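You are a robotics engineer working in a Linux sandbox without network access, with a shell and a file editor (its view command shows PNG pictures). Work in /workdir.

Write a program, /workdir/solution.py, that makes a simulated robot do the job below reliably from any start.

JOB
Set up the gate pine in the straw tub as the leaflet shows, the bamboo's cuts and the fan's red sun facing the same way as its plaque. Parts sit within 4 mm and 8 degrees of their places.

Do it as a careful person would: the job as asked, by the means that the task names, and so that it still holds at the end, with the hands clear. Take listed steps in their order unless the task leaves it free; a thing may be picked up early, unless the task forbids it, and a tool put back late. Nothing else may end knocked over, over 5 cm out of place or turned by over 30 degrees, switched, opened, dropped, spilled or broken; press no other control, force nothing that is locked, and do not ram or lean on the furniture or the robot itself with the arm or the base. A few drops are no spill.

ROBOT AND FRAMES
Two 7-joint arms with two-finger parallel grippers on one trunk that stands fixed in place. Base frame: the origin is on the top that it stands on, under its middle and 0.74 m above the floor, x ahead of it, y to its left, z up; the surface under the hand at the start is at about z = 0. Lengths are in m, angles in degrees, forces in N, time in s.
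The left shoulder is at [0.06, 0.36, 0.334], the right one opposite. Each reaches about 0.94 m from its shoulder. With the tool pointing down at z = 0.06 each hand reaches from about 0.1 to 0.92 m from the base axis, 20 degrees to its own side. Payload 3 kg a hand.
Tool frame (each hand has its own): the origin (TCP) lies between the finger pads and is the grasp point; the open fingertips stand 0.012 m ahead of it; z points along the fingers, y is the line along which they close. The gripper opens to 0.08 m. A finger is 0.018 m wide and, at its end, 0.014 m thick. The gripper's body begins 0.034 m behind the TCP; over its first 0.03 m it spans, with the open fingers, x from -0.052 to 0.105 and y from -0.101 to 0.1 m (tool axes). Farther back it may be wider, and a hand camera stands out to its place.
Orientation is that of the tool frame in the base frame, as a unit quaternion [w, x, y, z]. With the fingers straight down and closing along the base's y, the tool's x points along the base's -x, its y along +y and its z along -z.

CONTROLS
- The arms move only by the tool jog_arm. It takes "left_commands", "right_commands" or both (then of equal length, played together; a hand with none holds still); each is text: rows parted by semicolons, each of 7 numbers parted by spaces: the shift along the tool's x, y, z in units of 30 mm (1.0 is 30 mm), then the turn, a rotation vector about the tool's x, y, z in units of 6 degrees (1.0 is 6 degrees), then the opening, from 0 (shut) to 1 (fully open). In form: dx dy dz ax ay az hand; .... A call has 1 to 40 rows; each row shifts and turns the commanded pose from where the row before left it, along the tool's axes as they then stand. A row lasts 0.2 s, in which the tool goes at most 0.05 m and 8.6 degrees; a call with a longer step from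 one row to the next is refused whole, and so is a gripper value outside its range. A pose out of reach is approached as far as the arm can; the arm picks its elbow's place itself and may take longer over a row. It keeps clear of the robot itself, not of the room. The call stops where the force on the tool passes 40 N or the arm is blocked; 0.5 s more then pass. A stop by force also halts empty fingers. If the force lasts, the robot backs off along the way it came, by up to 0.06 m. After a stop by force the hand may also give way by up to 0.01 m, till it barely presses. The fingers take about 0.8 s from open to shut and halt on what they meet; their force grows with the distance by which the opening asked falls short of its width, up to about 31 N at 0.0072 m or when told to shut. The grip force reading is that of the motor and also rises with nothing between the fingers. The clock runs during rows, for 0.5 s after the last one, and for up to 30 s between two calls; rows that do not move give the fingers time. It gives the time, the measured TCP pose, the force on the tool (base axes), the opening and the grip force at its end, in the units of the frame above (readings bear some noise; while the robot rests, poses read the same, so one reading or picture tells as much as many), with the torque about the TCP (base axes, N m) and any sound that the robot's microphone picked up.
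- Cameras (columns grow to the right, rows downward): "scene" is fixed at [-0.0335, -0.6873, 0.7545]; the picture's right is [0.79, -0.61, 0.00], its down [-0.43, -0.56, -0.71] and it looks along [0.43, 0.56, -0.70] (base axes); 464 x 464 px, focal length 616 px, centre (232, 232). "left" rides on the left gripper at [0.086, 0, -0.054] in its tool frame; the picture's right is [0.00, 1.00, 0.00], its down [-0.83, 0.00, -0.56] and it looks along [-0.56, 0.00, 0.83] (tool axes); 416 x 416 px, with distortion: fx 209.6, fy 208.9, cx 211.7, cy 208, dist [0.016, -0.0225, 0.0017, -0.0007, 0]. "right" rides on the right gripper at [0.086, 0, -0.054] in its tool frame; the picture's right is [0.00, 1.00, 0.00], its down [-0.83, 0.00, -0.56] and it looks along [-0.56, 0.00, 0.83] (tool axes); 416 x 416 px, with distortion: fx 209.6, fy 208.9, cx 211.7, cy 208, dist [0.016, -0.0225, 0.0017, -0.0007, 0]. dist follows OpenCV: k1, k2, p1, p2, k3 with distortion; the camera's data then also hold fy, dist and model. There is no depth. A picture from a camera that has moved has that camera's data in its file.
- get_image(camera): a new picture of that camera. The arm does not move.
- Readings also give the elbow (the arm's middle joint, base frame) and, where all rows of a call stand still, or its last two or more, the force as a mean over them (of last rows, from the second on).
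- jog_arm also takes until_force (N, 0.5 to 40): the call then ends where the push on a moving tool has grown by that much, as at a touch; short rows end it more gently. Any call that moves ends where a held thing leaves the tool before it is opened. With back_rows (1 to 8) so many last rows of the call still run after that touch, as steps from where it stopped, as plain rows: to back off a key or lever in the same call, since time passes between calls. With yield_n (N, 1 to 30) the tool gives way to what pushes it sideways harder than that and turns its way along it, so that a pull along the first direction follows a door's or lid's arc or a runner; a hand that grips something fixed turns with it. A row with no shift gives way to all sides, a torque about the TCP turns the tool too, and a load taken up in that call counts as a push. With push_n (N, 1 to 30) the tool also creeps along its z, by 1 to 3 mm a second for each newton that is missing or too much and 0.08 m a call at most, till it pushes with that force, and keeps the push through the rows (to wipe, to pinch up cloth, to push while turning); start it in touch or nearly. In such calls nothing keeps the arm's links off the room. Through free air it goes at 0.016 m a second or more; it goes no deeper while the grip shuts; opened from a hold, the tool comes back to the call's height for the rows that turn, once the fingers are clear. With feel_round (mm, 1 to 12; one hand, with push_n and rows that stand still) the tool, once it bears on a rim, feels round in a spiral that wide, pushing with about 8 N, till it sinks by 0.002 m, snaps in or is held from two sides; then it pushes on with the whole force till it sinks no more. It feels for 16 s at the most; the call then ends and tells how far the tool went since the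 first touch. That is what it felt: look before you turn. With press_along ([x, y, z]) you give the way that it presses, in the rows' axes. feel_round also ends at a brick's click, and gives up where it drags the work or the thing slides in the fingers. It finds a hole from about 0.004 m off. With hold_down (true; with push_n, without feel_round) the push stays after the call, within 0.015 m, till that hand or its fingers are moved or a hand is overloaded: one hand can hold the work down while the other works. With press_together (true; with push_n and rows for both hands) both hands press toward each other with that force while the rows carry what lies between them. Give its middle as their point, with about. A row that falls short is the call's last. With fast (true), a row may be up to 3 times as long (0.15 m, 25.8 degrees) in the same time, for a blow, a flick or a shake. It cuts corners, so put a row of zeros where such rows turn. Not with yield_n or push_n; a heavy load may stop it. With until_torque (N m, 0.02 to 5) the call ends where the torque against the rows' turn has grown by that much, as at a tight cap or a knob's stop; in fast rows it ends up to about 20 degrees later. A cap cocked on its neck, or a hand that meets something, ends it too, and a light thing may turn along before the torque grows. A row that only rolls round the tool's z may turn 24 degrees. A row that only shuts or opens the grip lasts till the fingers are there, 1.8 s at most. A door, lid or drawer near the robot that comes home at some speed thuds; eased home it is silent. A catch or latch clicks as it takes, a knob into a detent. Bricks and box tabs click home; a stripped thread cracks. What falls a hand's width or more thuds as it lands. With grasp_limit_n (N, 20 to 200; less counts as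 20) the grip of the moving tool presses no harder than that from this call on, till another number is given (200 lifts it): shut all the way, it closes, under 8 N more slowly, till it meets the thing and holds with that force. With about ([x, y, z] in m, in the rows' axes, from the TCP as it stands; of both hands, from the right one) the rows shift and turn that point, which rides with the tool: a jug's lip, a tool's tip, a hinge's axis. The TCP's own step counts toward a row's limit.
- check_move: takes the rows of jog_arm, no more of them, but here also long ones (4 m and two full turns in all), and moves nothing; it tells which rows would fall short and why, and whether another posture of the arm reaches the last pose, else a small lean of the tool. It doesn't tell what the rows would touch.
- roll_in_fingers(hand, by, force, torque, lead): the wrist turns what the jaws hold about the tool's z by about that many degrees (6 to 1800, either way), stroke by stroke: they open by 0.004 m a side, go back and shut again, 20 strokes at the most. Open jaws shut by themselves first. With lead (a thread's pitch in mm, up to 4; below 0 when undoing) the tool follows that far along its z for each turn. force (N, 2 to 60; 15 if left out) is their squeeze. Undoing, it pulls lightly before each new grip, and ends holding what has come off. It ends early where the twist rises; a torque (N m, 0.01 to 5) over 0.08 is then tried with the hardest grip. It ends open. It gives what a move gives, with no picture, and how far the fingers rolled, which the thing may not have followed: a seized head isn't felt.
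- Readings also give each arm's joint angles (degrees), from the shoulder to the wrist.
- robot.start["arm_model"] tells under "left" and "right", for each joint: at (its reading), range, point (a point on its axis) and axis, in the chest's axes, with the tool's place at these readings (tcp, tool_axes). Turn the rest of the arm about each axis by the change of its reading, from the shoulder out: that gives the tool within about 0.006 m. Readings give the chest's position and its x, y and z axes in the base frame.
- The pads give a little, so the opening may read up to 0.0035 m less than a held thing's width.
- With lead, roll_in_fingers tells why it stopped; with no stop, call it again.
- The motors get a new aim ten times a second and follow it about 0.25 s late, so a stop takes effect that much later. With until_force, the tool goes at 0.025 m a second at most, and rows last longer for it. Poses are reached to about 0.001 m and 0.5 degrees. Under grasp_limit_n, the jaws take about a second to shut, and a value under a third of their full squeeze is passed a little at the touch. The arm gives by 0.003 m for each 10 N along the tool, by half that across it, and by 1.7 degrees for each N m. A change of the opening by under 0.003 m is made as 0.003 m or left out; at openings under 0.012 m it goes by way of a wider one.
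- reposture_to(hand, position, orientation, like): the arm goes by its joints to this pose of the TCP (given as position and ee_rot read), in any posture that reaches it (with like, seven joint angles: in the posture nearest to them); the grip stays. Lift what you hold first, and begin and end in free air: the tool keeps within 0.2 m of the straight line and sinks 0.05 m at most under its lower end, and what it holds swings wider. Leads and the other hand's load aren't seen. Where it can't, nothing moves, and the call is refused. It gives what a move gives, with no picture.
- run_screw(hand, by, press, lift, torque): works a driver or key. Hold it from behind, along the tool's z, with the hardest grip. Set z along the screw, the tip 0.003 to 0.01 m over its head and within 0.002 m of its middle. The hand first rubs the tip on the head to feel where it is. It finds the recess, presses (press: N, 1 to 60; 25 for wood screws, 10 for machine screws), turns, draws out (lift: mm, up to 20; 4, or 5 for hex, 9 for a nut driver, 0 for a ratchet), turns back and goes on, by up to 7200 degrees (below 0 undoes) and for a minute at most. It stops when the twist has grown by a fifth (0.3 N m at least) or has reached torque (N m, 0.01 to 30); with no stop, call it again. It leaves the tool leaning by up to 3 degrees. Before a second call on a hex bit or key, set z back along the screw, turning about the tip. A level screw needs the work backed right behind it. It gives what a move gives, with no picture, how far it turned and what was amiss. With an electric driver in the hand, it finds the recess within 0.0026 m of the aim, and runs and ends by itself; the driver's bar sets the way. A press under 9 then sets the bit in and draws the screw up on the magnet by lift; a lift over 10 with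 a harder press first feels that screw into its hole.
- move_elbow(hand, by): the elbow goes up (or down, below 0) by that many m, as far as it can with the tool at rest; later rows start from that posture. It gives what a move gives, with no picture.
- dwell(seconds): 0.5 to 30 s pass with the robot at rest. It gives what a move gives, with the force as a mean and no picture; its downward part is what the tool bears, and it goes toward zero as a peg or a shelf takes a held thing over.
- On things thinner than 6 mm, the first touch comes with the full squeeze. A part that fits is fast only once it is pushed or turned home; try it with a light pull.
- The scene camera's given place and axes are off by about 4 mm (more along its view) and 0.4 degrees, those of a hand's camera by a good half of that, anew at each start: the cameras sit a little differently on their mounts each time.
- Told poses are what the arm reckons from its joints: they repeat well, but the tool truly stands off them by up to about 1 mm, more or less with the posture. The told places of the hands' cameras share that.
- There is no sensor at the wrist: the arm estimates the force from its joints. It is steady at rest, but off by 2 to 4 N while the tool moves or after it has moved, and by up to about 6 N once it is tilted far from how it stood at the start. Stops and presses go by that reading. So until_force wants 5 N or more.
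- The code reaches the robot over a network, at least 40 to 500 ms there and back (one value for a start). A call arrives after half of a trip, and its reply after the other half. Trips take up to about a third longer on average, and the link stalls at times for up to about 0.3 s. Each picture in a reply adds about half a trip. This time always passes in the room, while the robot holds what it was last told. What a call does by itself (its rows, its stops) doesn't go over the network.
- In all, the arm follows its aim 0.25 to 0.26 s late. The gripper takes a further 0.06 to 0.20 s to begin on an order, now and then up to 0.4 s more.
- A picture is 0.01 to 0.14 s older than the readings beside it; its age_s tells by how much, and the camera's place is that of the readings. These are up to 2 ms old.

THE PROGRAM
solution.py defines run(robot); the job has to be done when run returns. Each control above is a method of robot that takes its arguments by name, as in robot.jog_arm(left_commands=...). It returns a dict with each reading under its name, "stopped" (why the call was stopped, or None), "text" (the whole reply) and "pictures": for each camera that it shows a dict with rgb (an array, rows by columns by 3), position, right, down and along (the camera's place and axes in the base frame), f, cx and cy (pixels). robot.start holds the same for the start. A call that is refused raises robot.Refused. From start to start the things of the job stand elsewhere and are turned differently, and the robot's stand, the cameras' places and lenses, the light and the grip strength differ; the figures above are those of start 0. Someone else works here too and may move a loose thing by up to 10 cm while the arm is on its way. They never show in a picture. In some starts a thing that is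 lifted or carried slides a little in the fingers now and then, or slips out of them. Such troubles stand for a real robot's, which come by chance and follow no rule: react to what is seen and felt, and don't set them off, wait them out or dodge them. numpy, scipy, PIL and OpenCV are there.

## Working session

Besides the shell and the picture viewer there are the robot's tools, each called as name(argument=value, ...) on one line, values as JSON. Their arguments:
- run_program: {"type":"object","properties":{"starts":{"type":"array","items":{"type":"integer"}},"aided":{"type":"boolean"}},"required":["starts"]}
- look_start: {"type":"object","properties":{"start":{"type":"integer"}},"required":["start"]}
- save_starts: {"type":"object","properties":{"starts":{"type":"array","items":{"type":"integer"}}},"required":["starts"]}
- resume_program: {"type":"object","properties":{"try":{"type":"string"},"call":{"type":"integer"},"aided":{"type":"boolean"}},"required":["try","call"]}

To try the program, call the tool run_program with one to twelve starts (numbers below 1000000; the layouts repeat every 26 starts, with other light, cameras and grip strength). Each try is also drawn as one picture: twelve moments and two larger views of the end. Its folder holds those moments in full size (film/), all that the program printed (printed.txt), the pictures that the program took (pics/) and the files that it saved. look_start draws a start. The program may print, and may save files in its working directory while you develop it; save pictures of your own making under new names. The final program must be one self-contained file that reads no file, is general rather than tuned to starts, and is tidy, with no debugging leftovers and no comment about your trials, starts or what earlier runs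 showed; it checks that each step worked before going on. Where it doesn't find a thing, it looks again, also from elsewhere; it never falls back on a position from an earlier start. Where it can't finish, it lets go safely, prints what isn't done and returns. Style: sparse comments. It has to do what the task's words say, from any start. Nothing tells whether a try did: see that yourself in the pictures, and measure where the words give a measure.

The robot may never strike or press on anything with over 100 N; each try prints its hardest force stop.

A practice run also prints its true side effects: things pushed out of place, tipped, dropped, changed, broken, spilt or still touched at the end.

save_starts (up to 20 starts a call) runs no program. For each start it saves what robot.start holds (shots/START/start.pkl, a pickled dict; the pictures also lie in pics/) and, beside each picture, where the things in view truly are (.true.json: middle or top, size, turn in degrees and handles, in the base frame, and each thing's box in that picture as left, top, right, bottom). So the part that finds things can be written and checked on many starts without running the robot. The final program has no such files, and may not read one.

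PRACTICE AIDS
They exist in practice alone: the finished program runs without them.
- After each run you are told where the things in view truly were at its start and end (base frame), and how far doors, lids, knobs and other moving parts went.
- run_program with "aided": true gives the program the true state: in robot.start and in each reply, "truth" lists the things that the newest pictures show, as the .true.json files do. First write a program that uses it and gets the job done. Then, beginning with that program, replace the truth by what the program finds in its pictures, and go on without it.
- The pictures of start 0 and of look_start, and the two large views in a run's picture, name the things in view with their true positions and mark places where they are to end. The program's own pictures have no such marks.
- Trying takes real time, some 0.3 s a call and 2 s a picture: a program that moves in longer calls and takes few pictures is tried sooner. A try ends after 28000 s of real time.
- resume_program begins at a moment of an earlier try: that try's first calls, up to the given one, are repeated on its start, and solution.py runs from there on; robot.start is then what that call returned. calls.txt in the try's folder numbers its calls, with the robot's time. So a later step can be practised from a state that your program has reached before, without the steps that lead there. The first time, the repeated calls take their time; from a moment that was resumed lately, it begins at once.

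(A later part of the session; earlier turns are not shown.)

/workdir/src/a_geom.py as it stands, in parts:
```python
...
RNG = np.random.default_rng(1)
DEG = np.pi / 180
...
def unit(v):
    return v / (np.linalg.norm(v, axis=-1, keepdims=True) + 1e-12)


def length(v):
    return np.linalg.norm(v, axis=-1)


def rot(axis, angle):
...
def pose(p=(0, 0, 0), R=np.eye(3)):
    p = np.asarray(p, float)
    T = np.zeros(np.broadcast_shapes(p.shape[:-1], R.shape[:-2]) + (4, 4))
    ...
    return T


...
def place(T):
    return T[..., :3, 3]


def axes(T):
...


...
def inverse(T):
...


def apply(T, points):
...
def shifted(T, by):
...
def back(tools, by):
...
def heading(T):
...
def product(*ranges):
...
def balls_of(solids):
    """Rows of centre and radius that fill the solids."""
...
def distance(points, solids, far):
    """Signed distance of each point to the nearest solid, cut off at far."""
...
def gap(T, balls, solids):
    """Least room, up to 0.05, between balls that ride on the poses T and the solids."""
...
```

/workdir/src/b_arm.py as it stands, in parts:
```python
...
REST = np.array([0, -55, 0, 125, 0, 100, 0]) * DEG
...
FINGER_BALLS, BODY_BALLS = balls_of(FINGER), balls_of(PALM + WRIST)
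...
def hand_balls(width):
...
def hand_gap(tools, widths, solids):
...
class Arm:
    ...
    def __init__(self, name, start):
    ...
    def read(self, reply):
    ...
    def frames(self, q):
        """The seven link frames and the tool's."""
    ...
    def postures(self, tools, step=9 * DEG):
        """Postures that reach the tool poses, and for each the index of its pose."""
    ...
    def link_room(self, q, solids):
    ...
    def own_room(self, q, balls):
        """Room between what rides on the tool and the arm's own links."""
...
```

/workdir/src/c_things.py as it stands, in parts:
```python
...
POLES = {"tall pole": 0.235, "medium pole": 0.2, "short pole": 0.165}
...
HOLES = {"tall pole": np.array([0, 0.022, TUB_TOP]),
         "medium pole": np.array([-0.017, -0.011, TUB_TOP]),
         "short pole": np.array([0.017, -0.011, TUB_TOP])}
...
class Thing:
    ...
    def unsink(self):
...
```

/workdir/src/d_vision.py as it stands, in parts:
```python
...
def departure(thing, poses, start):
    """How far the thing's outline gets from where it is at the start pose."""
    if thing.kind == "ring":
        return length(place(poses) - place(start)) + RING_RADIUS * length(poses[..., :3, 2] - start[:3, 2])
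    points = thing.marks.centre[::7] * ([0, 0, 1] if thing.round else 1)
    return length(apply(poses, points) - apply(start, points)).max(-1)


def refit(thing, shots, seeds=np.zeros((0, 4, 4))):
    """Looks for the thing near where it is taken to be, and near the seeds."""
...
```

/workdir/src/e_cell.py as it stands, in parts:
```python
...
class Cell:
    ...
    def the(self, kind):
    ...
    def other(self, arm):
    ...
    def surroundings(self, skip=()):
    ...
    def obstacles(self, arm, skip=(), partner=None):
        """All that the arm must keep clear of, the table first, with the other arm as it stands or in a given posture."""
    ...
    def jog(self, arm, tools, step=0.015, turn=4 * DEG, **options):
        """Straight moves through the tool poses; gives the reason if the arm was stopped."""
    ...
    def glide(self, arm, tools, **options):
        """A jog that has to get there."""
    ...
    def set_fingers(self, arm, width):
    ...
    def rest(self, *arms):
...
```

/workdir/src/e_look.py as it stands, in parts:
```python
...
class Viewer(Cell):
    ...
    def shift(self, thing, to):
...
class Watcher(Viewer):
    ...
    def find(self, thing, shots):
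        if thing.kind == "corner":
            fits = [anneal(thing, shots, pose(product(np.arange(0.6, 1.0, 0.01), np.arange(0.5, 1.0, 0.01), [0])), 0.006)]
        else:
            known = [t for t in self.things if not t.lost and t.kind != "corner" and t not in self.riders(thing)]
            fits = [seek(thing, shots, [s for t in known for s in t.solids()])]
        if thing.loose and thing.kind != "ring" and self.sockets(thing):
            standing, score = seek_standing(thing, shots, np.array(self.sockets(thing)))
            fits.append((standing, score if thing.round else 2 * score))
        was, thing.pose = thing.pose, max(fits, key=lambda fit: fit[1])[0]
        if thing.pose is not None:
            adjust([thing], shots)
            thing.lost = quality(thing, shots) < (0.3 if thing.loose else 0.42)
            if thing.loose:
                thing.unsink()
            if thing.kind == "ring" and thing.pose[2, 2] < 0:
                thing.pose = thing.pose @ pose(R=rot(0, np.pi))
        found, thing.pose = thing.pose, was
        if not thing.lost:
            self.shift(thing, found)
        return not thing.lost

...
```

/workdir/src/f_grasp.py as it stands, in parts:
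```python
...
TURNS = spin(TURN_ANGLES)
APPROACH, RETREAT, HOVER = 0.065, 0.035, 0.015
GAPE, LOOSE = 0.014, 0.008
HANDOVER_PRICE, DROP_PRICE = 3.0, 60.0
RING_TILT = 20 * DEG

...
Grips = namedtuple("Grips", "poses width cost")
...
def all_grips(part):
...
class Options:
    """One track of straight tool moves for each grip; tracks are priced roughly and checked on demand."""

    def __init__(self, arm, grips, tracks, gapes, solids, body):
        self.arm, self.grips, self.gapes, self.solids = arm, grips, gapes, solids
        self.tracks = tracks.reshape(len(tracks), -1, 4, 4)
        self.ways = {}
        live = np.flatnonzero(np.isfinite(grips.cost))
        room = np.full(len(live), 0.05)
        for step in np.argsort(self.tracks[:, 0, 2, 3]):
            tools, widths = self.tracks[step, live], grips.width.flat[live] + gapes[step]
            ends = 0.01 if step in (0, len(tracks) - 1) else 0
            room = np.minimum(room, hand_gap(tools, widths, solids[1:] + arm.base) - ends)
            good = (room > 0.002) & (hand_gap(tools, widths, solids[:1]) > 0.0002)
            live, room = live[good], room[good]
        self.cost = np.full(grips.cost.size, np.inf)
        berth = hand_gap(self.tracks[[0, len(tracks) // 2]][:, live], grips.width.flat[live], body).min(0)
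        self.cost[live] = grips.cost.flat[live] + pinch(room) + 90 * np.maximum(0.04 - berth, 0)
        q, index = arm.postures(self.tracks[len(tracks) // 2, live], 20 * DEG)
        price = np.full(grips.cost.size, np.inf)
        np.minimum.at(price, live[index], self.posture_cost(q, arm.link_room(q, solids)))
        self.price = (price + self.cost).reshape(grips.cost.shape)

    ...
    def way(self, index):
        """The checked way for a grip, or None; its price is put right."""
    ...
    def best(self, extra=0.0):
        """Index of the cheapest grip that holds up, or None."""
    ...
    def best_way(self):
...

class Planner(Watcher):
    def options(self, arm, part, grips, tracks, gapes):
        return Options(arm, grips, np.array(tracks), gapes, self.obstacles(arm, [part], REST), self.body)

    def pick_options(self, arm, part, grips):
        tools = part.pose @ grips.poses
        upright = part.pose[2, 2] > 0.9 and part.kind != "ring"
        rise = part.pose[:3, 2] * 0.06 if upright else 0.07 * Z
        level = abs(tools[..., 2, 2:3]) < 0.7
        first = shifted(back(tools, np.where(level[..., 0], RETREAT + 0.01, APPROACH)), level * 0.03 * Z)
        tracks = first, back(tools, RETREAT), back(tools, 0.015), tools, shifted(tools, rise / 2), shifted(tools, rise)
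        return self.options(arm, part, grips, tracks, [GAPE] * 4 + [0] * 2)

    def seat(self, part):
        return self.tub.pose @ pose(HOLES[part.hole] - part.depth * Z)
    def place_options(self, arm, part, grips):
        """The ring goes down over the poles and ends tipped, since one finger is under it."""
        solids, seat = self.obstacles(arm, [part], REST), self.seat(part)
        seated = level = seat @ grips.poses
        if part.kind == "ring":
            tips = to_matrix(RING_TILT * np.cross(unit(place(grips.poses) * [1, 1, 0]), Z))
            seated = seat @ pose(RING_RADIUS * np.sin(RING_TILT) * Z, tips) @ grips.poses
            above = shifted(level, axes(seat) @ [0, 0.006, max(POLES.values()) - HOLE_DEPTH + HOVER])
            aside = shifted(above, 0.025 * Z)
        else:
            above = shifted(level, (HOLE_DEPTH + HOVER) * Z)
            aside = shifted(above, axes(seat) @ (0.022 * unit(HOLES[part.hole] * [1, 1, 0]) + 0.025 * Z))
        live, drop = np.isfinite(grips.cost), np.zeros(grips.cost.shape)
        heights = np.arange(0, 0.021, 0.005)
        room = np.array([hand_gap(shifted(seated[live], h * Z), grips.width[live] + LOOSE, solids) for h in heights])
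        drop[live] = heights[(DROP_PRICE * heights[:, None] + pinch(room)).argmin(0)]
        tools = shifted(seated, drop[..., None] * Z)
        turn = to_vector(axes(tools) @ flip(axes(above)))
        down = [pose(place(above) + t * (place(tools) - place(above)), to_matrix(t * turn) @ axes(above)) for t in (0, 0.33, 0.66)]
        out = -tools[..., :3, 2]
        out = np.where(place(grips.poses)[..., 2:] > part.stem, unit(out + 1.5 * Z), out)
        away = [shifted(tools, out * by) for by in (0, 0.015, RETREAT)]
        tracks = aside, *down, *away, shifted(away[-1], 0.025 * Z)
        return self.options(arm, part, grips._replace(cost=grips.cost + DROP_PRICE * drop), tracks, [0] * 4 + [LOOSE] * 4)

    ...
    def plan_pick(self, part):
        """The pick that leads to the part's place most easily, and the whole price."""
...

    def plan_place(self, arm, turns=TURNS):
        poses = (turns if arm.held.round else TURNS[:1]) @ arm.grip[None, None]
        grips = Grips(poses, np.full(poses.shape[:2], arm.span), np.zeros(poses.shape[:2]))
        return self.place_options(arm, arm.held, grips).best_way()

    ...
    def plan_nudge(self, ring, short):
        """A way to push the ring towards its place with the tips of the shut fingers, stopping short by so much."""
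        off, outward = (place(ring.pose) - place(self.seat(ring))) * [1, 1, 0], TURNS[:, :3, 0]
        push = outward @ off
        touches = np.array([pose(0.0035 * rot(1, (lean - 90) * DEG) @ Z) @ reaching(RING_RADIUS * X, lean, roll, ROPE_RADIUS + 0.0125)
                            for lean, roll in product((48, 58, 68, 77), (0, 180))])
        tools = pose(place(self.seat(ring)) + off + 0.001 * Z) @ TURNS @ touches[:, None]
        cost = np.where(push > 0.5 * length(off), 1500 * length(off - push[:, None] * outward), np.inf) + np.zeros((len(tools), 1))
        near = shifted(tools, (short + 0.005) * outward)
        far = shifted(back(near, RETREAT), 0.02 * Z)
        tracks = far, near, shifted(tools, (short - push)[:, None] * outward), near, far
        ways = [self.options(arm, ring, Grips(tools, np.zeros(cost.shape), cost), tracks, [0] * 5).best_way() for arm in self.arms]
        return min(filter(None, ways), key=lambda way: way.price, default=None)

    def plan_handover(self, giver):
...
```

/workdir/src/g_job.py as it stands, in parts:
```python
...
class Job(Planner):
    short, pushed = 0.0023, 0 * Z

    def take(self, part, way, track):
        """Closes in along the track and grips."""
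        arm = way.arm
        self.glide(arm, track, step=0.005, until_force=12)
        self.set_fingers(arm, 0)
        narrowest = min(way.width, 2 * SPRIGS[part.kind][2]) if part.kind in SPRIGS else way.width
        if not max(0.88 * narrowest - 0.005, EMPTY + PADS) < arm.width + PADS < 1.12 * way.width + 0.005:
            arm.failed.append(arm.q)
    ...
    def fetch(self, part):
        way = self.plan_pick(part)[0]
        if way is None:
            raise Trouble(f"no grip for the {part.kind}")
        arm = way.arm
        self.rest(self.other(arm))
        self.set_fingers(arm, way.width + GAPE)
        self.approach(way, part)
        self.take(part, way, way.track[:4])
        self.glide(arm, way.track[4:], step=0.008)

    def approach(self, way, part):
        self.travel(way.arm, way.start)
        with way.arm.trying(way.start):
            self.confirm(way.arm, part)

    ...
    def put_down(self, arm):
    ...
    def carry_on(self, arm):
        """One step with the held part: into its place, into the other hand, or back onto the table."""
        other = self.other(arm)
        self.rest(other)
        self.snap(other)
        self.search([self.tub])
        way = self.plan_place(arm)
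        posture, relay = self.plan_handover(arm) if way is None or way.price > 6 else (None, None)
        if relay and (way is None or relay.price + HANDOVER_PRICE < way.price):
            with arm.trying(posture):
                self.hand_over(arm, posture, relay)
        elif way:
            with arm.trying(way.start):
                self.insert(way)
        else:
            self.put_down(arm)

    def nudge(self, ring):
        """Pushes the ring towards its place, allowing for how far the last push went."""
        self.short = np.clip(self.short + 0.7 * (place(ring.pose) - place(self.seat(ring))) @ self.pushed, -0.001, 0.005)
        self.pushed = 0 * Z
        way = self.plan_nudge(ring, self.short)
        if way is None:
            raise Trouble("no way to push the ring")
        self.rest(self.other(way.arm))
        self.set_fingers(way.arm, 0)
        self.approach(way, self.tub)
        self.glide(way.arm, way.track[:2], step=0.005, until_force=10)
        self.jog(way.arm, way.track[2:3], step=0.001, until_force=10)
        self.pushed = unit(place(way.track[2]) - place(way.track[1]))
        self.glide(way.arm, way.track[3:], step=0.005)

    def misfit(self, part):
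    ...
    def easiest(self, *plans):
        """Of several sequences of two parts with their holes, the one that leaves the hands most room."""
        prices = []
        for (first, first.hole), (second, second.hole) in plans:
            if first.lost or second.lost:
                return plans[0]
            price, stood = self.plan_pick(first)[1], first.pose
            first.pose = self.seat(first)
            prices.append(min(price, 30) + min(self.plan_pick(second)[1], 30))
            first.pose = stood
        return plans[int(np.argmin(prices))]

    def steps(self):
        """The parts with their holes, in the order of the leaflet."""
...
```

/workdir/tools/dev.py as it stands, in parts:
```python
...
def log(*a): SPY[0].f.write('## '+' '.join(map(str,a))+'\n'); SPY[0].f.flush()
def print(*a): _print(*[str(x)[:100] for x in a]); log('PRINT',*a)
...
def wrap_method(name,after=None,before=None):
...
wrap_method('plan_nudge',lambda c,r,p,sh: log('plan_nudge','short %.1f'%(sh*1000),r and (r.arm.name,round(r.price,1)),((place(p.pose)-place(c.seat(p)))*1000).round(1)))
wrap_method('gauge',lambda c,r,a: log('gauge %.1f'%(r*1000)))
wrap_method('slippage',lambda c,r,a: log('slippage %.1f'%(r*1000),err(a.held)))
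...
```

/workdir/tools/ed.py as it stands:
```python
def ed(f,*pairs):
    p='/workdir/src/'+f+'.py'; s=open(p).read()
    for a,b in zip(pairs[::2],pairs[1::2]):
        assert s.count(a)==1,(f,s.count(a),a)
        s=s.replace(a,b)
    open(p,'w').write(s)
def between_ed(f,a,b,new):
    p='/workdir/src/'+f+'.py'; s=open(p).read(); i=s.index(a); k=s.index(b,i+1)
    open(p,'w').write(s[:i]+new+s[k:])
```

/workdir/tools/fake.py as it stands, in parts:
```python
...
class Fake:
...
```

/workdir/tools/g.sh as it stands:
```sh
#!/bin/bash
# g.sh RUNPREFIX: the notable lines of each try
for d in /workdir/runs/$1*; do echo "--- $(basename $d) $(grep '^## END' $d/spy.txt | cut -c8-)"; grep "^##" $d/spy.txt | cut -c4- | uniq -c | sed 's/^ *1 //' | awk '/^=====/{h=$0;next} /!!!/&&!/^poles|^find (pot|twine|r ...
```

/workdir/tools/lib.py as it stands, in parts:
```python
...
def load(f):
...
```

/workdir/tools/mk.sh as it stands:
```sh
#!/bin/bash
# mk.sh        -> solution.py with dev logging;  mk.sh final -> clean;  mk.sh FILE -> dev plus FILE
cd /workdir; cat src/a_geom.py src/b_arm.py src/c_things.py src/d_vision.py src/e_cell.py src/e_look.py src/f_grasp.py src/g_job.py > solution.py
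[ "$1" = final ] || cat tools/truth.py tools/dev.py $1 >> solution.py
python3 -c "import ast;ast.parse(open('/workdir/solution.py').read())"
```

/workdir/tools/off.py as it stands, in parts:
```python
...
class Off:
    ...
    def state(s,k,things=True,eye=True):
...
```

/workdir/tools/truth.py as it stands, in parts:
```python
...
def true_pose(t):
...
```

```bash
cd /workdir && cat > tools/study2.py <<'E'
# study2.py MODE trials layouts...   MODE: none | tub | parts
exec(open('/workdir/tools/off.py').read()); exec(open('/workdir/tools/fake.py').read())
LAY=pickle.load(open('/workdir/layouts.pkl','rb'))
def world(n,rng,noise=.0015):
    f=Fake(n,LAY[n]); j=Job(f); j.unseen=[]
    for t in LAY[n]:
        k,T=true_pose(t); x=next(x for x in j.things if x.kind==k and x.pose is None); x.pose=shifted(T,rng.normal(0,noise,3)*[1,1,0]*(not(x.loose and T[2,2]>.9 and k!='ring'))); x.lost=False
    pot,tw=j.the('pot'),j.the('twine')
    d=place(pot.pose)-[.66,.53,0] if not pot.lost else place(tw.pose)-[.66,-.51,0]
    c=j.the('corner'); c.pose=pose([.8+d[0],.685+d[1],0]); c.lost=False
    for a in j.arms: a.q=REST.copy(); a.tool=a.frames(a.q)[7]
    return j
def someone(j,t,rng):
    for _ in range(200):
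        a=rng.uniform(0,7); d=rng.uniform(.04,.1)*np.array([np.cos(a),np.sin(a),0]); m=place(t.pose)*[1,1,0]
        T=pose(m+d,rot(2,rng.normal(0,.6 if t.loose else .05)))@pose(-m)@t.pose
        if gap(T[None],balls_of(t.shape),j.surroundings([t])[1:]+j.left.base+j.right.base)[0]>.004 and T[0,3]>.05: t.pose=T; return True
ORDER=['tall pole','short pole','medium pole','ring','left pine','right pine','fan','cabbage','berry']
def diagnose(c,part):
    G=all_grips(part); P={a:c.pick_options(a,part,G) for a in c.arms}; Q={a:c.place_options(a,part,G) for a in c.arms}
    return '[P%s Q%s]'%tuple('/'.join('%.0f'%(o[a].way(o[a].best()).price) if o[a].best() else 'xX'[int(np.isfinite(o[a].cost).any())] for a in c.arms) for o in(P,Q))
def study(n,seed,mode):
    rng=np.random.default_rng(seed*26+n); j=world(n,rng); t0=time.time(); out=[]
    if mode=='tub': someone(j,j.tub,rng)
    if mode=='parts':
        for t in j.things:
            if t.loose and t.pose[2,3]<.03 and (t.kind=='ring' or abs(t.pose[2,2])<.3): someone(j,t,rng)
    for part,part.hole in j.steps():
        r=j.plan_pick(part); s='%s:%.0f'%(part.kind[:3],r[1])
        if r[0] is None: s+=diagnose(j,part)
        out.append(s); part.pose=j.seat(part)
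    print(n,seed,place(j.tub.pose)[:2].round(2),round(heading(j.tub.pose)/DEG),' '.join(out),'%.0fs'%(time.time()-t0),flush=True)
if __name__=='__main__' and len(sys.argv)>2:
    for seed in eval(sys.argv[2]):
        for n in map(int,sys.argv[3:]):
            if n in LAY: study(n,seed,sys.argv[1])
E
export OMP_NUM_THREADS=1 OPENBLAS_NUM_THREADS=1
(timeout 570 python3 tools/study2.py tub "[1]" $(seq 0 2 25) > /tmp/o1 2>&1 &  timeout 570 python3 tools/study2.py tub "[1]" $(seq 1 2 25) > /tmp/o2 2>&1; wait); cat /tmp/o1 /tmp/o2
```

```text
0 1 [0.24 0.05] -79 tal:1 sho:7 med:4 rin:inf[PX/X Q3/3] pin:2 pin:5 fan:4 cab:7 ber:7 93s
2 1 [ 0.34 -0.01] -169 tal:1 sho:4 med:2 rin:7 pin:4 pin:3 fan:4 cab:3 ber:4 73s
4 1 [0.44 0.04] -101 tal:1 med:3 sho:3 rin:8 pin:2 pin:2 fan:4 cab:2 ber:5 74s
6 1 [0.43 0.03] -92 tal:2 med:4 sho:4 rin:7 pin:2 pin:2 fan:3 cab:4 ber:6 73s
8 1 [0.33 0.06] 106 tal:1 sho:5 med:2 rin:8 pin:4 pin:3 fan:4 cab:5 ber:2 82s
10 1 [0.35 0.1 ] 2 tal:2 sho:4 med:3 rin:7 pin:5 pin:3 fan:2 cab:5 ber:4 86s
1 1 [0.24 0.05] -158 tal:1 sho:8 med:2 rin:8 pin:3 pin:3 fan:5 cab:5 ber:2 76s
3 1 [0.36 0.1 ] 97 tal:2 med:1 sho:3 rin:8 pin:3 pin:5 fan:3 cab:2 ber:3 73s
5 1 [0.26 0.06] 180 tal:1 sho:7 med:2 rin:10 pin:6 pin:2 fan:9 cab:4 ber:3 98s
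7 1 [0.32 0.06] -89 tal:1 med:2 sho:5 rin:inf[PX/X Q3/4] pin:6 pin:3 fan:3 cab:3 ber:7 93s
9 1 [0.3  0.15] -95 tal:1 med:7 sho:3 rin:8 pin:inf[PX/X Q1/1] pin:4 fan:2 cab:13 ber:10 136s
11 1 [ 0.38 -0.02] -87 tal:1 med:2 sho:4 rin:7 pin:4 pin:2 fan:3 cab:4 ber:3 70s
```

```bash
cd /workdir
cat > /tmp/t5.py <<'E'
import sys; sys.argv=['x']
exec(open('/workdir/tools/study2.py').read())
for n,kind in ((0,'ring'),(7,'ring'),(9,'pine')):
    rng=np.random.default_rng(26+n); j=world(n,rng); someone(j,j.tub,rng)
    for k in POLES: p=j.the(k); p.hole=k; p.pose=j.seat(p)
    for part in [t for t in j.things if t.kind==kind]:
        G=all_grips(part); print(n,kind,place(part.pose).round(3),part.pose[:3,2].round(2),'tub',place(j.tub.pose).round(3))
        for a in j.arms:
            o=j.pick_options(a,part,G); print('  ',a.name,np.isfinite(o.cost).sum(),np.isfinite(o.price).sum(), o.best())
            live=np.flatnonzero(np.isfinite(o.cost))
            for i in live[np.argsort(o.cost[live])][:4]:
                T=o.tracks[3,i]; q=a.postures(T[None])[0]
                print('      ',o.cost[i].round(1),place(T).round(3),T[:3,2].round(2),T[:3,0].round(2),len(q),len(q) and (a.link_room(q,o.solids).max().round(3), a.own_room(q,hand_balls(.03)).max().round(3)))
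E
python3 /tmp/t5.py
```

```text
0 ring [0.168 0.195 0.007] [0. 0. 1.] tub [0.237 0.055 0.001]
   left 17 17 None
       0.0 [0.191 0.233 0.014] [ 0.  0. -1.] [ 0.86 -0.52 -0.  ] 11 (np.float64(0.05), np.float64(0.05))
       0.0 [0.184 0.237 0.014] [ 0.  0. -1.] [ 0.93 -0.36 -0.  ] 10 (np.float64(0.05), np.float64(0.049))
       0.1 [0.123 0.196 0.014] [-0.  0. -1.] [-0.02 -1.   -0.  ] 10 (np.float64(0.05), np.float64(0.04))
       0.9 [0.123 0.203 0.014] [-0.  0. -1.] [-0.19 -0.98 -0.  ] 8 (np.float64(0.05), np.float64(0.03))
   right 7 0 None
       1.1 [0.21  0.209 0.014] [ 0.  0. -1.] [-0.33  0.95 -0.  ] 4 (np.float64(-0.016), np.float64(0.05))
       2.1 [0.133 0.166 0.014] [-0. -0. -1.] [-0.63  0.78 -0.  ] 4 (np.float64(0.015), np.float64(0.05))
       2.2 [0.207 0.217 0.014] [ 0.  0. -1.] [-0.48  0.87 -0.  ] 4 (np.float64(-0.009), np.float64(0.05))
       2.4 [0.197 0.229 0.014] [ 0.  0. -1.] [ 0.75 -0.66 -0.  ] 8 (np.float64(0.012), np.float64(0.05))
7 ring [0.217 0.343 0.007] [0. 0. 1.] tub [0.319 0.06  0.001]
   left 39 38 None
       0.0 [0.238 0.303 0.014] [ 0. -0. -1.] [ 0.88  0.47 -0.  ] 10 (np.float64(0.05), np.float64(0.041))
       0.0 [0.247 0.376 0.014] [ 0.  0. -1.] [-0.74  0.67 -0.  ] 12 (np.float64(0.05), np.float64(0.04))
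       0.0 [0.223 0.298 0.014] [ 0. -0. -1.] [ 0.99  0.14 -0.  ] 10 (np.float64(0.05), np.float64(0.05))
       0.0 [0.247 0.376 0.014] [ 0.  0. -1.] [ 0.74 -0.67 -0.  ] 12 (np.float64(0.05), np.float64(0.04))
   right 38 21 None
       0.0 [0.238 0.303 0.014] [ 0. -0. -1.] [ 0.88  0.47 -0.  ] 8 (np.float64(0.031), np.float64(0.05))
       0.0 [0.247 0.376 0.014] [ 0.  0. -1.] [-0.74  0.67 -0.  ] 2 (np.float64(-0.052), np.float64(0.05))
       0.0 [0.247 0.376 0.014] [ 0.  0. -1.] [ 0.74 -0.67 -0.  ] 5 (np.float64(0.0), np.float64(0.05))
       0.0 [0.241 0.381 0.014] [ 0.  0. -1.] [ 0.85 -0.53 -0.  ] 5 (np.float64(-0.005), np.float64(0.05))
9 pine [0.173 0.217 0.019] [0.03 1.   0.  ] tub [0.296 0.154 0.001]
   left 3 0 None
       3.4 [0.17  0.228 0.025] [ 0.49  0.24 -0.84] [ 0.1  -0.97 -0.22] 5 (np.float64(0.01), np.float64(0.02))
       5.0 [0.17  0.24  0.025] [ 0.49  0.24 -0.84] [ 0.1  -0.97 -0.22] 4 (np.float64(0.013), np.float64(0.008))
       10.8 [0.178 0.336 0.021] [-0.53 -0.21 -0.82] [-0.69 -0.45  0.56] 0 0
   right 1 1 None
       10.8 [0.178 0.336 0.021] [-0.53 -0.21 -0.82] [-0.69 -0.45  0.56] 4 (np.float64(0.019), np.float64(0.05))
9 pine [ 0.213 -0.083  0.019] [-0.44  0.9   0.  ] tub [0.296 0.154 0.001]
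   left 161 161 (np.int64(15), np.int64(8))
       0.2 [ 0.186 -0.03   0.022] [-0.08  0.52 -0.85] [ 0.46 -0.74 -0.49] 8 (np.float64(0.05), np.float64(0.05))
       0.2 [ 0.186 -0.03   0.022] [-0.08  0.52 -0.85] [-0.46  0.74  0.49] 9 (np.float64(0.05), np.float64(0.05))
       0.2 [ 0.196 -0.051  0.022] [ 0.04  0.31 -0.95] [-0.46  0.85  0.25] 8 (np.float64(0.05), np.float64(0.05))
       0.2 [ 0.192 -0.041  0.022] [-0.08  0.52 -0.85] [ 0.46 -0.74 -0.49] 8 (np.float64(0.05), np.float64(0.05))
   right 171 171 (np.int64(10), np.int64(8))
       0.2 [ 0.186 -0.03   0.022] [-0.08  0.52 -0.85] [ 0.46 -0.74 -0.49] 17 (np.float64(0.05), np.float64(0.05))
       0.2 [ 0.186 -0.03   0.022] [-0.08  0.52 -0.85] [-0.46  0.74  0.49] 20 (np.float64(0.05), np.float64(0.05))
       0.2 [ 0.196 -0.051  0.022] [ 0.18  0.38 -0.91] [ 0.5  -0.83 -0.24] 17 (np.float64(0.05), np.float64(0.05))
       0.2 [ 0.192 -0.041  0.022] [-0.08  0.52 -0.85] [ 0.46 -0.74 -0.49] 19 (np.float64(0.05), np.float64(0.05))
```

```bash
cd /workdir && cat > /tmp/e.py <<'E'
exec(open('/workdir/tools/ed.py').read())
ed('f_grasp',
'''HANDOVER_PRICE, DROP_PRICE = 3.0, 60.0
''','''HANDOVER_PRICE, DROP_PRICE, DEAR = 3.0, 60.0, 14.0
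SNUG, SHOVE = 0.45, 0.035
''',
'''    def __init__(self, arm, grips, tracks, gapes, solids, body):''','''    def __init__(self, arm, grips, tracks, gapes, solids, body, leeway):''',
'''            ends = 0.01 if step in (0, len(tracks) - 1) else 0
''','''            ends = 0.01 * leeway ** 2 if step in (0, len(tracks) - 1) else 0
''',
'''class Planner(Watcher):
    def options(self, arm, part, grips, tracks, gapes):
        return Options(arm, grips, np.array(tracks), gapes, self.obstacles(arm, [part], REST), self.body)
''','''class Planner(Watcher):
    leeway = 1.0  # scales the straight ways in and out

    def options(self, arm, part, grips, tracks, gapes):
        solids = self.obstacles(arm, [part, *self.riders(part)], REST)
        return Options(arm, grips, np.array(tracks), gapes, solids, self.body, self.leeway)
''',
'''        tools = part.pose @ grips.poses
        upright''','''        tools, k = part.pose @ grips.poses, self.leeway
        upright''',
'''if upright else 0.07 * Z
''','''if upright else k * 0.07 * Z
''',
'''        first = shifted(back(tools, np.where(level[..., 0], RETREAT + 0.01, APPROACH)), level * 0.03 * Z)
        tracks = first, back(tools, RETREAT), back(tools, 0.015), tools, shifted(tools, rise / 2), shifted(tools, rise)
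''','''        first = shifted(back(tools, np.where(level[..., 0], RETREAT + k * 0.01, k * APPROACH)), level * k * 0.03 * Z)
        tracks = first, back(tools, k * RETREAT), back(tools, k * 0.015), tools, shifted(tools, rise / 2), shifted(tools, rise)
''',
'''        solids, seat = self.obstacles(arm, [part], REST), self.seat(part)
''','''        solids, seat, k = self.obstacles(arm, [part], REST), self.seat(part), self.leeway
''',
'''            aside = shifted(above, 0.025 * Z)
''','''            aside = shifted(above, k * 0.025 * Z)
''',
'''axes(seat) @ (0.022 * unit(HOLES[part.hole] * [1, 1, 0]) + 0.025 * Z))''','''axes(seat) @ (k ** 2 * 0.022 * unit(HOLES[part.hole] * [1, 1, 0]) + k * 0.025 * Z))''',
'''        heights = np.arange(0, 0.021, 0.005)
''','''        heights = np.arange(0, 0.021 if k == 1 else 0.026, 0.005)
''',
'''        away = [shifted(tools, out * by) for by in (0, 0.015, RETREAT)]
        tracks = aside, *down, *away, shifted(away[-1], 0.025 * Z)
''','''        away = [shifted(tools, out * by) for by in (0, 0.015, max(k * RETREAT, 0.025))]
        tracks = aside, *down, *away, shifted(away[-1], k ** 2 * 0.025 * Z)
''',
'''    def plan_place(self, arm, turns=TURNS):''','''    def plan_fetch(self, part):
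        """The pick and the whole price, with less leeway if that is what it takes."""
        plans = []
        for self.leeway in (1.0, SNUG):
            plans.append((*self.plan_pick(part), self.leeway))
            if plans[-1][1] < DEAR:
                break
        way, price, self.leeway = min(plans, key=lambda plan: plan[1])
        return way, price

    def hindrance(self, part):
        """The part if it is harder to pick than to place, else the tub."""
        grips = all_grips(part)
        pick, put = (cheapest_way(options(arm, part, grips) for arm in self.arms)
                     for options in (self.pick_options, self.place_options))
        return part if pick is None or put and pick.price > put.price else self.tub

    def plan_place(self, arm, turns=TURNS):''',
'''        ways = [self.options(arm, ring, Grips(tools, np.zeros(cost.shape), cost), tracks, [0] * 5).best_way() for arm in self.arms]
        return min(filter(None, ways), key=lambda way: way.price, default=None)
''','''        return self.plan_push(ring, tracks, cost)

    def plan_shove(self, thing, n=9000):
        """A way to push the thing to where it has more room around it, with the tips of the shut fingers."""
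        balls, riders = balls_of(thing.solids()), self.riders(thing)
        others = self.surroundings([thing, *riders])[1:] + self.body
        yaw, glance, swing, lean, roll = RNG.uniform(-1, 1, (5, n)) * np.array([[180], [40], [120], [75], [180]]) * DEG
        push, target = SHOVE * rot(2, yaw) @ X, RNG.choice(balls, n)
        R = rot(2, yaw + swing) @ rot(1, np.pi - abs(lean)) @ rot(2, roll)
        tips = target[:, :3] - (target[:, 3:] + 0.018) * (rot(2, yaw + glance * thing.loose) @ X)
        tips[:, 2] = np.maximum(tips[:, 2], 0.003 + 0.016 * np.sin(abs(lean)))
        tools = back(pose(tips, R), 0.012)
        far, shut = back(tools, APPROACH), np.zeros(n)
        touch = hand_gap(tools, shut, thing.solids())
        spared = np.minimum(gap(tools, BODY_BALLS, thing.solids()), hand_gap(tools, shut, [s for t in riders for s in t.solids()]))
        moves = pose(push * np.array([0, 0.4, 1])[:, None, None])
        room = distance(apply(moves, balls[:, :3] + 0.03 * Z), others, 0.25).mean(-1)
        free = gap(moves, balls, others)
        good = (touch > 0.003) & (touch < 0.011) & (spared > 0.012) & (hand_gap(back(tools, 0.02), shut, thing.solids()) > 0.003)
        good &= (free.min(0) > np.minimum(free[0], 0.004) - 0.001) & (room[2] > room[0] + 0.005)
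        tracks = far, tools, shifted(tools, push * (1 + touch[:, None] / SHOVE)), shifted(tools, push), shifted(far, push)
        return self.plan_push(thing, np.array(tracks)[:, None], np.where(good, 200 * (SHOVE + room[0] - room[2]), np.inf)[None])

    def plan_push(self, thing, tracks, cost):
        grips = Grips(tracks[1], np.zeros(cost.shape), cost)
        return cheapest_way(self.options(arm, thing, grips, tracks, [0] * 5) for arm in self.arms)
''',
'''class Planner(Watcher):''','''def cheapest_way(options):
    return min(filter(None, (some.best_way() for some in options)), key=lambda way: way.price, default=None)


class Planner(Watcher):''')
ed('g_job',
'''        way = self.plan_pick(part)[0]
        if way is None:
''','''        way, price = self.plan_fetch(part)
        if price > DEAR and self.make_room(self.hindrance(part)):
            return
        if way is None:
''',
'''    def approach(self, way, part):''','''    def make_room(self, thing):
        """Pushes a lying part, or the tub (only once), a little way out of a tight spot; whether that could be done."""
        standing = thing.loose and thing.depth and thing.pose[2, 2] > 0.9
        way = None if standing or self.shoved.count(thing) > 3 * thing.loose else self.plan_shove(thing)
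        if way:
            self.push(way, thing, 0.003)
            self.shoved = [*self.shoved, thing]
            self.shift(thing, shifted(thing.pose, place(way.track[3]) - place(way.track[1])))
        return way is not None

    def push(self, way, witness, step):
        self.rest(self.other(way.arm))
        self.set_fingers(way.arm, 0)
        self.approach(way, witness)
        self.glide(way.arm, way.track[:2], step=0.005, until_force=10)
        self.jog(way.arm, way.track[2:3], step=step, until_force=10)
        self.glide(way.arm, way.arm.tool @ inverse(way.track[2]) @ way.track[3:], step=0.005)

    def approach(self, way, part):''',
'''        self.rest(self.other(way.arm))
        self.set_fingers(way.arm, 0)
        self.approach(way, self.tub)
        self.glide(way.arm, way.track[:2], step=0.005, until_force=10)
        self.jog(way.arm, way.track[2:3], step=0.001, until_force=10)
        self.pushed = unit(place(way.track[2]) - place(way.track[1]))
        self.glide(way.arm, way.track[3:], step=0.005)
''','''        self.push(way, self.tub, 0.001)
        self.pushed = unit(place(way.track[2]) - place(way.track[1]))
''',
'''    short, pushed = 0.0023, 0 * Z
''','''    short, pushed, shoved = 0.0023, 0 * Z, ()
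''',
'''        else:
            self.put_down(arm)

    def nudge''','''        elif self.leeway > SNUG:
            self.leeway = SNUG
        else:
            self.put_down(arm)

    def nudge''',
'''            price, stood = self.plan_pick(first)[1], first.pose
            first.pose = self.seat(first)
            prices.append(min(price, 30) + min(self.plan_pick(second)[1], 30))
''','''            price, stood = self.plan_fetch(first)[1], first.pose
            first.pose = self.seat(first)
            prices.append(min(price, 30) + min(self.plan_fetch(second)[1], 30))
''')
ed('e_look','''            if thing.loose:
                thing.unsink()
            if thing.kind == "ring" and thing.pose[2, 2] < 0:
                thing.pose = thing.pose @ pose(R=rot(0, np.pi))
''','''            if thing.kind == "ring":
                flat = abs(thing.pose[2, 2]) > 0.96 and thing.pose[2, 3] < 0.02
                upright = thing.pose @ pose(R=rot(0, np.pi * (thing.pose[2, 2] < 0)))
                thing.pose = pose(place(upright) * [1, 1, 0]) if flat else upright
            if thing.loose:
                thing.unsink()
''')
E
python3 /tmp/e.py; sed -i 's/r=j.plan_pick(part); s=.%s:%.0f.%(part.kind\[:3\],r\[1\])/r=j.plan_fetch(part); s="%s:%.0f"%(part.kind[:3],r[1])+"s"*(j.leeway<1)/; s/if r\[0\] is None: s+=diagnose(j,part)/if r[1]>DEAR: h=j.hindrance(part); w=j.plan_shove(h); s+=diagnose(j,part)+"(%s %s)"%(h.kind,w and round(w.price,1))/' tools/study2.py
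cat > /tmp/t6.py <<'E'
import sys; sys.argv=['x']
exec(open('/workdir/tools/study2.py').read())
def show(j,part):
    t0=time.time(); r=j.plan_fetch(part); print(part.kind,'price',r[1],'leeway',j.leeway,'%.0fs'%(time.time()-t0),diagnose(j,part))
    for h in {j.hindrance(part),j.tub}:
        t0=time.time(); w=j.plan_shove(h)
        print('  shove',h.kind,w and (w.arm.name,round(w.price,1),place(w.track[1]).round(3),(place(w.track[2])-place(w.track[1])).round(3),w.track[1][:3,2].round(2)),'%.0fs'%(time.time()-t0))
        if w and h.loose:
            was=h.pose; j.shift(h,shifted(h.pose,place(w.track[3])-place(w.track[1]))); print('    then',j.plan_fetch(part)[1]); j.shift(h,was)
for run,kind in (('024_start118','cabbage'),('024_start120','fan')):
    o=Off(run); k=len(o.log)-1; j=o.state(k)
    for a in j.arms: a.q=REST; a.tool=a.frames(REST)[7]
    part=j.the(kind); part.hole=kind; show(j,part)
for n,kind in ((0,'ring'),(7,'ring'),(9,'pine')):
    rng=np.random.default_rng(26+n); j=world(n,rng); someone(j,j.tub,rng)
    for k in POLES: p=j.the(k); p.hole=k; p.pose=j.seat(p)
    part=j.the(kind); part.hole={'pine':'left pine'}.get(kind,kind); show(j,part)
E
python3 /tmp/t6.py
```

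```text
cabbage price inf leeway 1.0 34s [Px/x Q1/1]
  shove tub ('left', np.float64(5.6), array([0.492, 0.11 , 0.048]), array([-0.043, -0.003,  0.   ]), array([-0.41, -0.13, -0.9 ])) 1s
  shove cabbage ('left', np.float64(5.4), array([ 0.42 , -0.098,  0.033]), array([0.012, 0.039, 0.   ]), array([-0.1 ,  0.27, -0.96])) 1s
    then inf
fan price 9.561429220125014 leeway 0.45 23s [P1/0 Q3/X]
  shove tub ('left', np.float64(5.6), array([ 0.158, -0.182,  0.049]), array([0.036, 0.02 , 0.   ]), array([ 0.33, -0.05, -0.94])) 1s
ring price 9.028657812933757 leeway 0.45 4s [PX/3 Q3/3]
  shove tub ('right', np.float64(1.4), array([0.182, 0.153, 0.049]), array([ 0.02 , -0.034,  0.   ]), array([-0.1 , -0.33, -0.94])) 1s
ring price 9.244678541779852 leeway 0.45 5s [P5/3 Q3/4]
  shove tub ('left', np.float64(5.8), array([ 0.231, -0.017,  0.048]), array([0.029, 0.026, 0.   ]), array([ 0.44,  0.21, -0.87])) 1s
pine price 10.2468875211947 leeway 0.45 34s [PX/5 Q1/1]
  shove tub ('left', np.float64(5.1), array([0.217, 0.073, 0.049]), array([0.028, 0.027, 0.   ]), array([ 0.  ,  0.39, -0.92])) 1s
  shove pine None 1s
```

```bash
cd /workdir && cat > /tmp/e.py <<'E'
exec(open('/workdir/tools/ed.py').read())
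between_ed('f_grasp','    def hindrance(','    def plan_place(','''    def hardship(self, part):
        """The prices of the easiest pick of the part and of the easiest way into its place, added."""
        grips, total = all_grips(part), 0
        for options in (self.pick_options, self.place_options):
            way = cheapest_way(options(arm, part, grips) for arm in self.arms)
            if way is None:
                return np.inf
            total += way.price
        return total

''')
between_ed('f_grasp','    def plan_shove(','    def plan_push(','''    def plan_shove(self, thing, push, n=1500):
        """A way to push the thing by so much over the table, with the tips of the shut fingers."""
        balls, riders = balls_of(thing.solids()), self.riders(thing)
        free = gap(pose(np.linspace(0, 1, 6)[:, None] * push), balls, self.surroundings([thing, *riders])[1:] + self.body)
        if free.min() < min(free[0], 0.004) - 0.001:
            return None
        glance, yaw, lean, roll = RNG.uniform([-45, 0, 0, 0], [45, 360, 75, 360], (n, 4)).T * DEG
        target = RNG.choice(balls, n)
        tips = target[:, :3] - (target[:, 3:] + 0.018) * (rot(2, glance * thing.loose) @ unit(push))
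        tips[:, 2] = np.maximum(tips[:, 2], 0.003 + 0.016 * np.sin(lean))
        tools, shut = back(pose(tips, rot(2, yaw) @ rot(1, np.pi - lean) @ rot(2, roll)), 0.012), np.zeros(n)
        touch, above = (hand_gap(back(tools, by), shut, thing.solids()) for by in (0, 0.02))
        spared = np.minimum(gap(tools, BODY_BALLS, thing.solids()), hand_gap(tools, shut, [s for t in riders for s in t.solids()]))
        good = (touch > 0.003) & (touch < 0.011) & (above > 0.003) & (spared > 0.012)
        cost = np.where(good, 2 * abs(glance) + 100 * length(target[:, :3] - apply(thing.pose, thing.token[None])), np.inf)
        far, end = back(tools, APPROACH), shifted(tools, push + touch[:, None] * unit(push))
        tracks = np.array([far, tools, end, shifted(tools, push), shifted(far, push)])
        return self.plan_push(thing, tracks[:, None], cost[None] - cost.min() if good.any() else cost[None])

    def plan_room(self, part, things):
        """Of these things, the one to push so that the part is easier to handle, and the way; or None twice."""
        self.leeway, best = SNUG, (np.inf, None, None)
        for thing, yaw, far in itertools.product(things, range(0, 360, 30), (SHOVE, 2 * SHOVE)):
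            push, stood = far * rot(2, yaw * DEG) @ X, thing.pose
            way = self.plan_shove(thing, push) if thing.loose or far == SHOVE else None
            if way:
                self.shift(thing, shifted(stood, push))
                price = self.hardship(part) + way.price / 3 + 2 * (thing is self.tub)
                self.shift(thing, stood)
                best = min(best, (price, thing, way), key=lambda plan: plan[0])
        return best[1:]

''')
ed('g_job','''        if price > DEAR and self.make_room(self.hindrance(part)):''','''        if price > DEAR and self.make_room(part):''')
between_ed('g_job','    def make_room(','    def push(','''    def make_room(self, part):
        """Pushes the part if it lies, or the tub (only once), a little way out of a tight spot; whether that was done."""
        lying = part.kind == "ring" or part.pose[2, 2] < 0.9
        movable = [part] * (lying and self.shoved.count(part) < 3) + [self.tub] * (self.tub not in self.shoved)
        thing, way = self.plan_room(part, movable)
        if way:
            self.push(way, thing, 0.003)
            self.shoved = [*self.shoved, thing]
            self.shift(thing, shifted(thing.pose, place(way.track[3]) - place(way.track[1])))
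        return way is not None

''')
E
python3 /tmp/e.py; sed -i 's/if r\[1\]>DEAR: .*/if r[1]>DEAR: h,w=j.plan_room(part,[part]*(part.kind=="ring" or part.pose[2,2]<.9)+[j.tub]); s+=diagnose(j,part)+"(%s %s)"%(h and h.kind,w and round(w.price,1))/' tools/study2.py
cat > /tmp/t6.py <<'E'
import sys; sys.argv=['x']
exec(open('/workdir/tools/study2.py').read())
def show(j,part,things):
    for h in things:
        t0=time.time(); h,w=j.plan_room(part,[h])
        print('  shove',h and h.kind,w and (w.arm.name,round(w.price,1),place(w.track[1]).round(3),(place(w.track[2])-place(w.track[1])).round(3),w.track[1][:3,2].round(2)),'%.0fs'%(time.time()-t0))
        if w:
            was=h.pose; j.shift(h,shifted(h.pose,place(w.track[3])-place(w.track[1]))); print('    then',j.plan_fetch(part)[1],j.leeway); j.shift(h,was)
for run,kind in (('024_start118','cabbage'),('024_start120','fan')):
    o=Off(run); k=len(o.log)-1; j=o.state(k)
    for a in j.arms: a.q=REST; a.tool=a.frames(REST)[7]
    part=j.the(kind); part.hole=kind; show(j,part,[part,j.tub][kind=='fan':])
for n,kind in ((9,'pine'),(0,'ring')):
    rng=np.random.default_rng(26+n); j=world(n,rng); someone(j,j.tub,rng)
    for k in POLES: p=j.the(k); p.hole=k; p.pose=j.seat(p)
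    part=j.the(kind); part.hole={'pine':'left pine'}.get(kind,kind); show(j,part,[part,j.tub])
E
python3 /tmp/t6.py
```

```text
  shove cabbage ('right', np.float64(2.2), array([ 0.389, -0.025,  0.033]), array([ 0.037, -0.064,  0.   ]), array([-0.22,  0.25, -0.94])) 30s
    then 3.826407553855633 1.0
  shove tub ('right', np.float64(0.6), array([0.435, 0.001, 0.049]), array([-0.02 ,  0.034,  0.   ]), array([-0.19,  0.25, -0.95])) 27s
    then 7.348613980495152 1.0
  shove tub ('left', np.float64(1.5), array([ 0.159, -0.184,  0.049]), array([0.035, 0.02 , 0.   ]), array([ 0.35, -0.03, -0.94])) 66s
    then 10.256770404842095 1.0
  shove pine ('right', np.float64(16.4), array([0.158, 0.199, 0.03 ]), array([0.019, 0.033, 0.   ]), array([ 0.24,  0.18, -0.95])) 5s
    then 15.325268710977962 0.45
  shove tub ('left', np.float64(1.8), array([0.246, 0.26 , 0.043]), array([ 0.02 , -0.035,  0.   ]), array([-0.37, -0.84, -0.41])) 32s
    then 9.610039116673056 1.0
  shove ring ('left', np.float64(5.5), array([0.236, 0.202, 0.021]), array([-0.042,  0.   ,  0.   ]), array([-0.21, -0.43, -0.88])) 7s
    then 10.84135664999977 1.0
  shove tub ('left', np.float64(0.5), array([0.298, 0.151, 0.048]), array([-0.021, -0.037,  0.   ]), array([-0.52, -0.06, -0.85])) 5s
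    then 7.800100155068982 1.0
```

```bash
cd /workdir && python3 - <<'E'
s=open('tools/dev.py').read()
s=s.replace("wrap_method('gauge',","wrap_method('plan_room',lambda c,r,p,t: log('SHOVE',r[0] and (r[0].kind,r[1].arm.name,round(r[1].price,1),place(r[1].track[1]).round(3),(place(r[1].track[3])-place(r[1].track[1])).round(3))))\nwrap_method('plan_fetch',lambda c,r,p: c.leeway<1 and log('SNUG',p.kind,round(r[1],1)))\nwrap_method('gauge',",1)
open('tools/dev.py','w').write(s)
E
sed -i 's/FEEL|NOJOG/FEEL|NOJOG|SHOVE|SNUG/' tools/g.sh; tools/mk.sh
```

```text
(no output)
```

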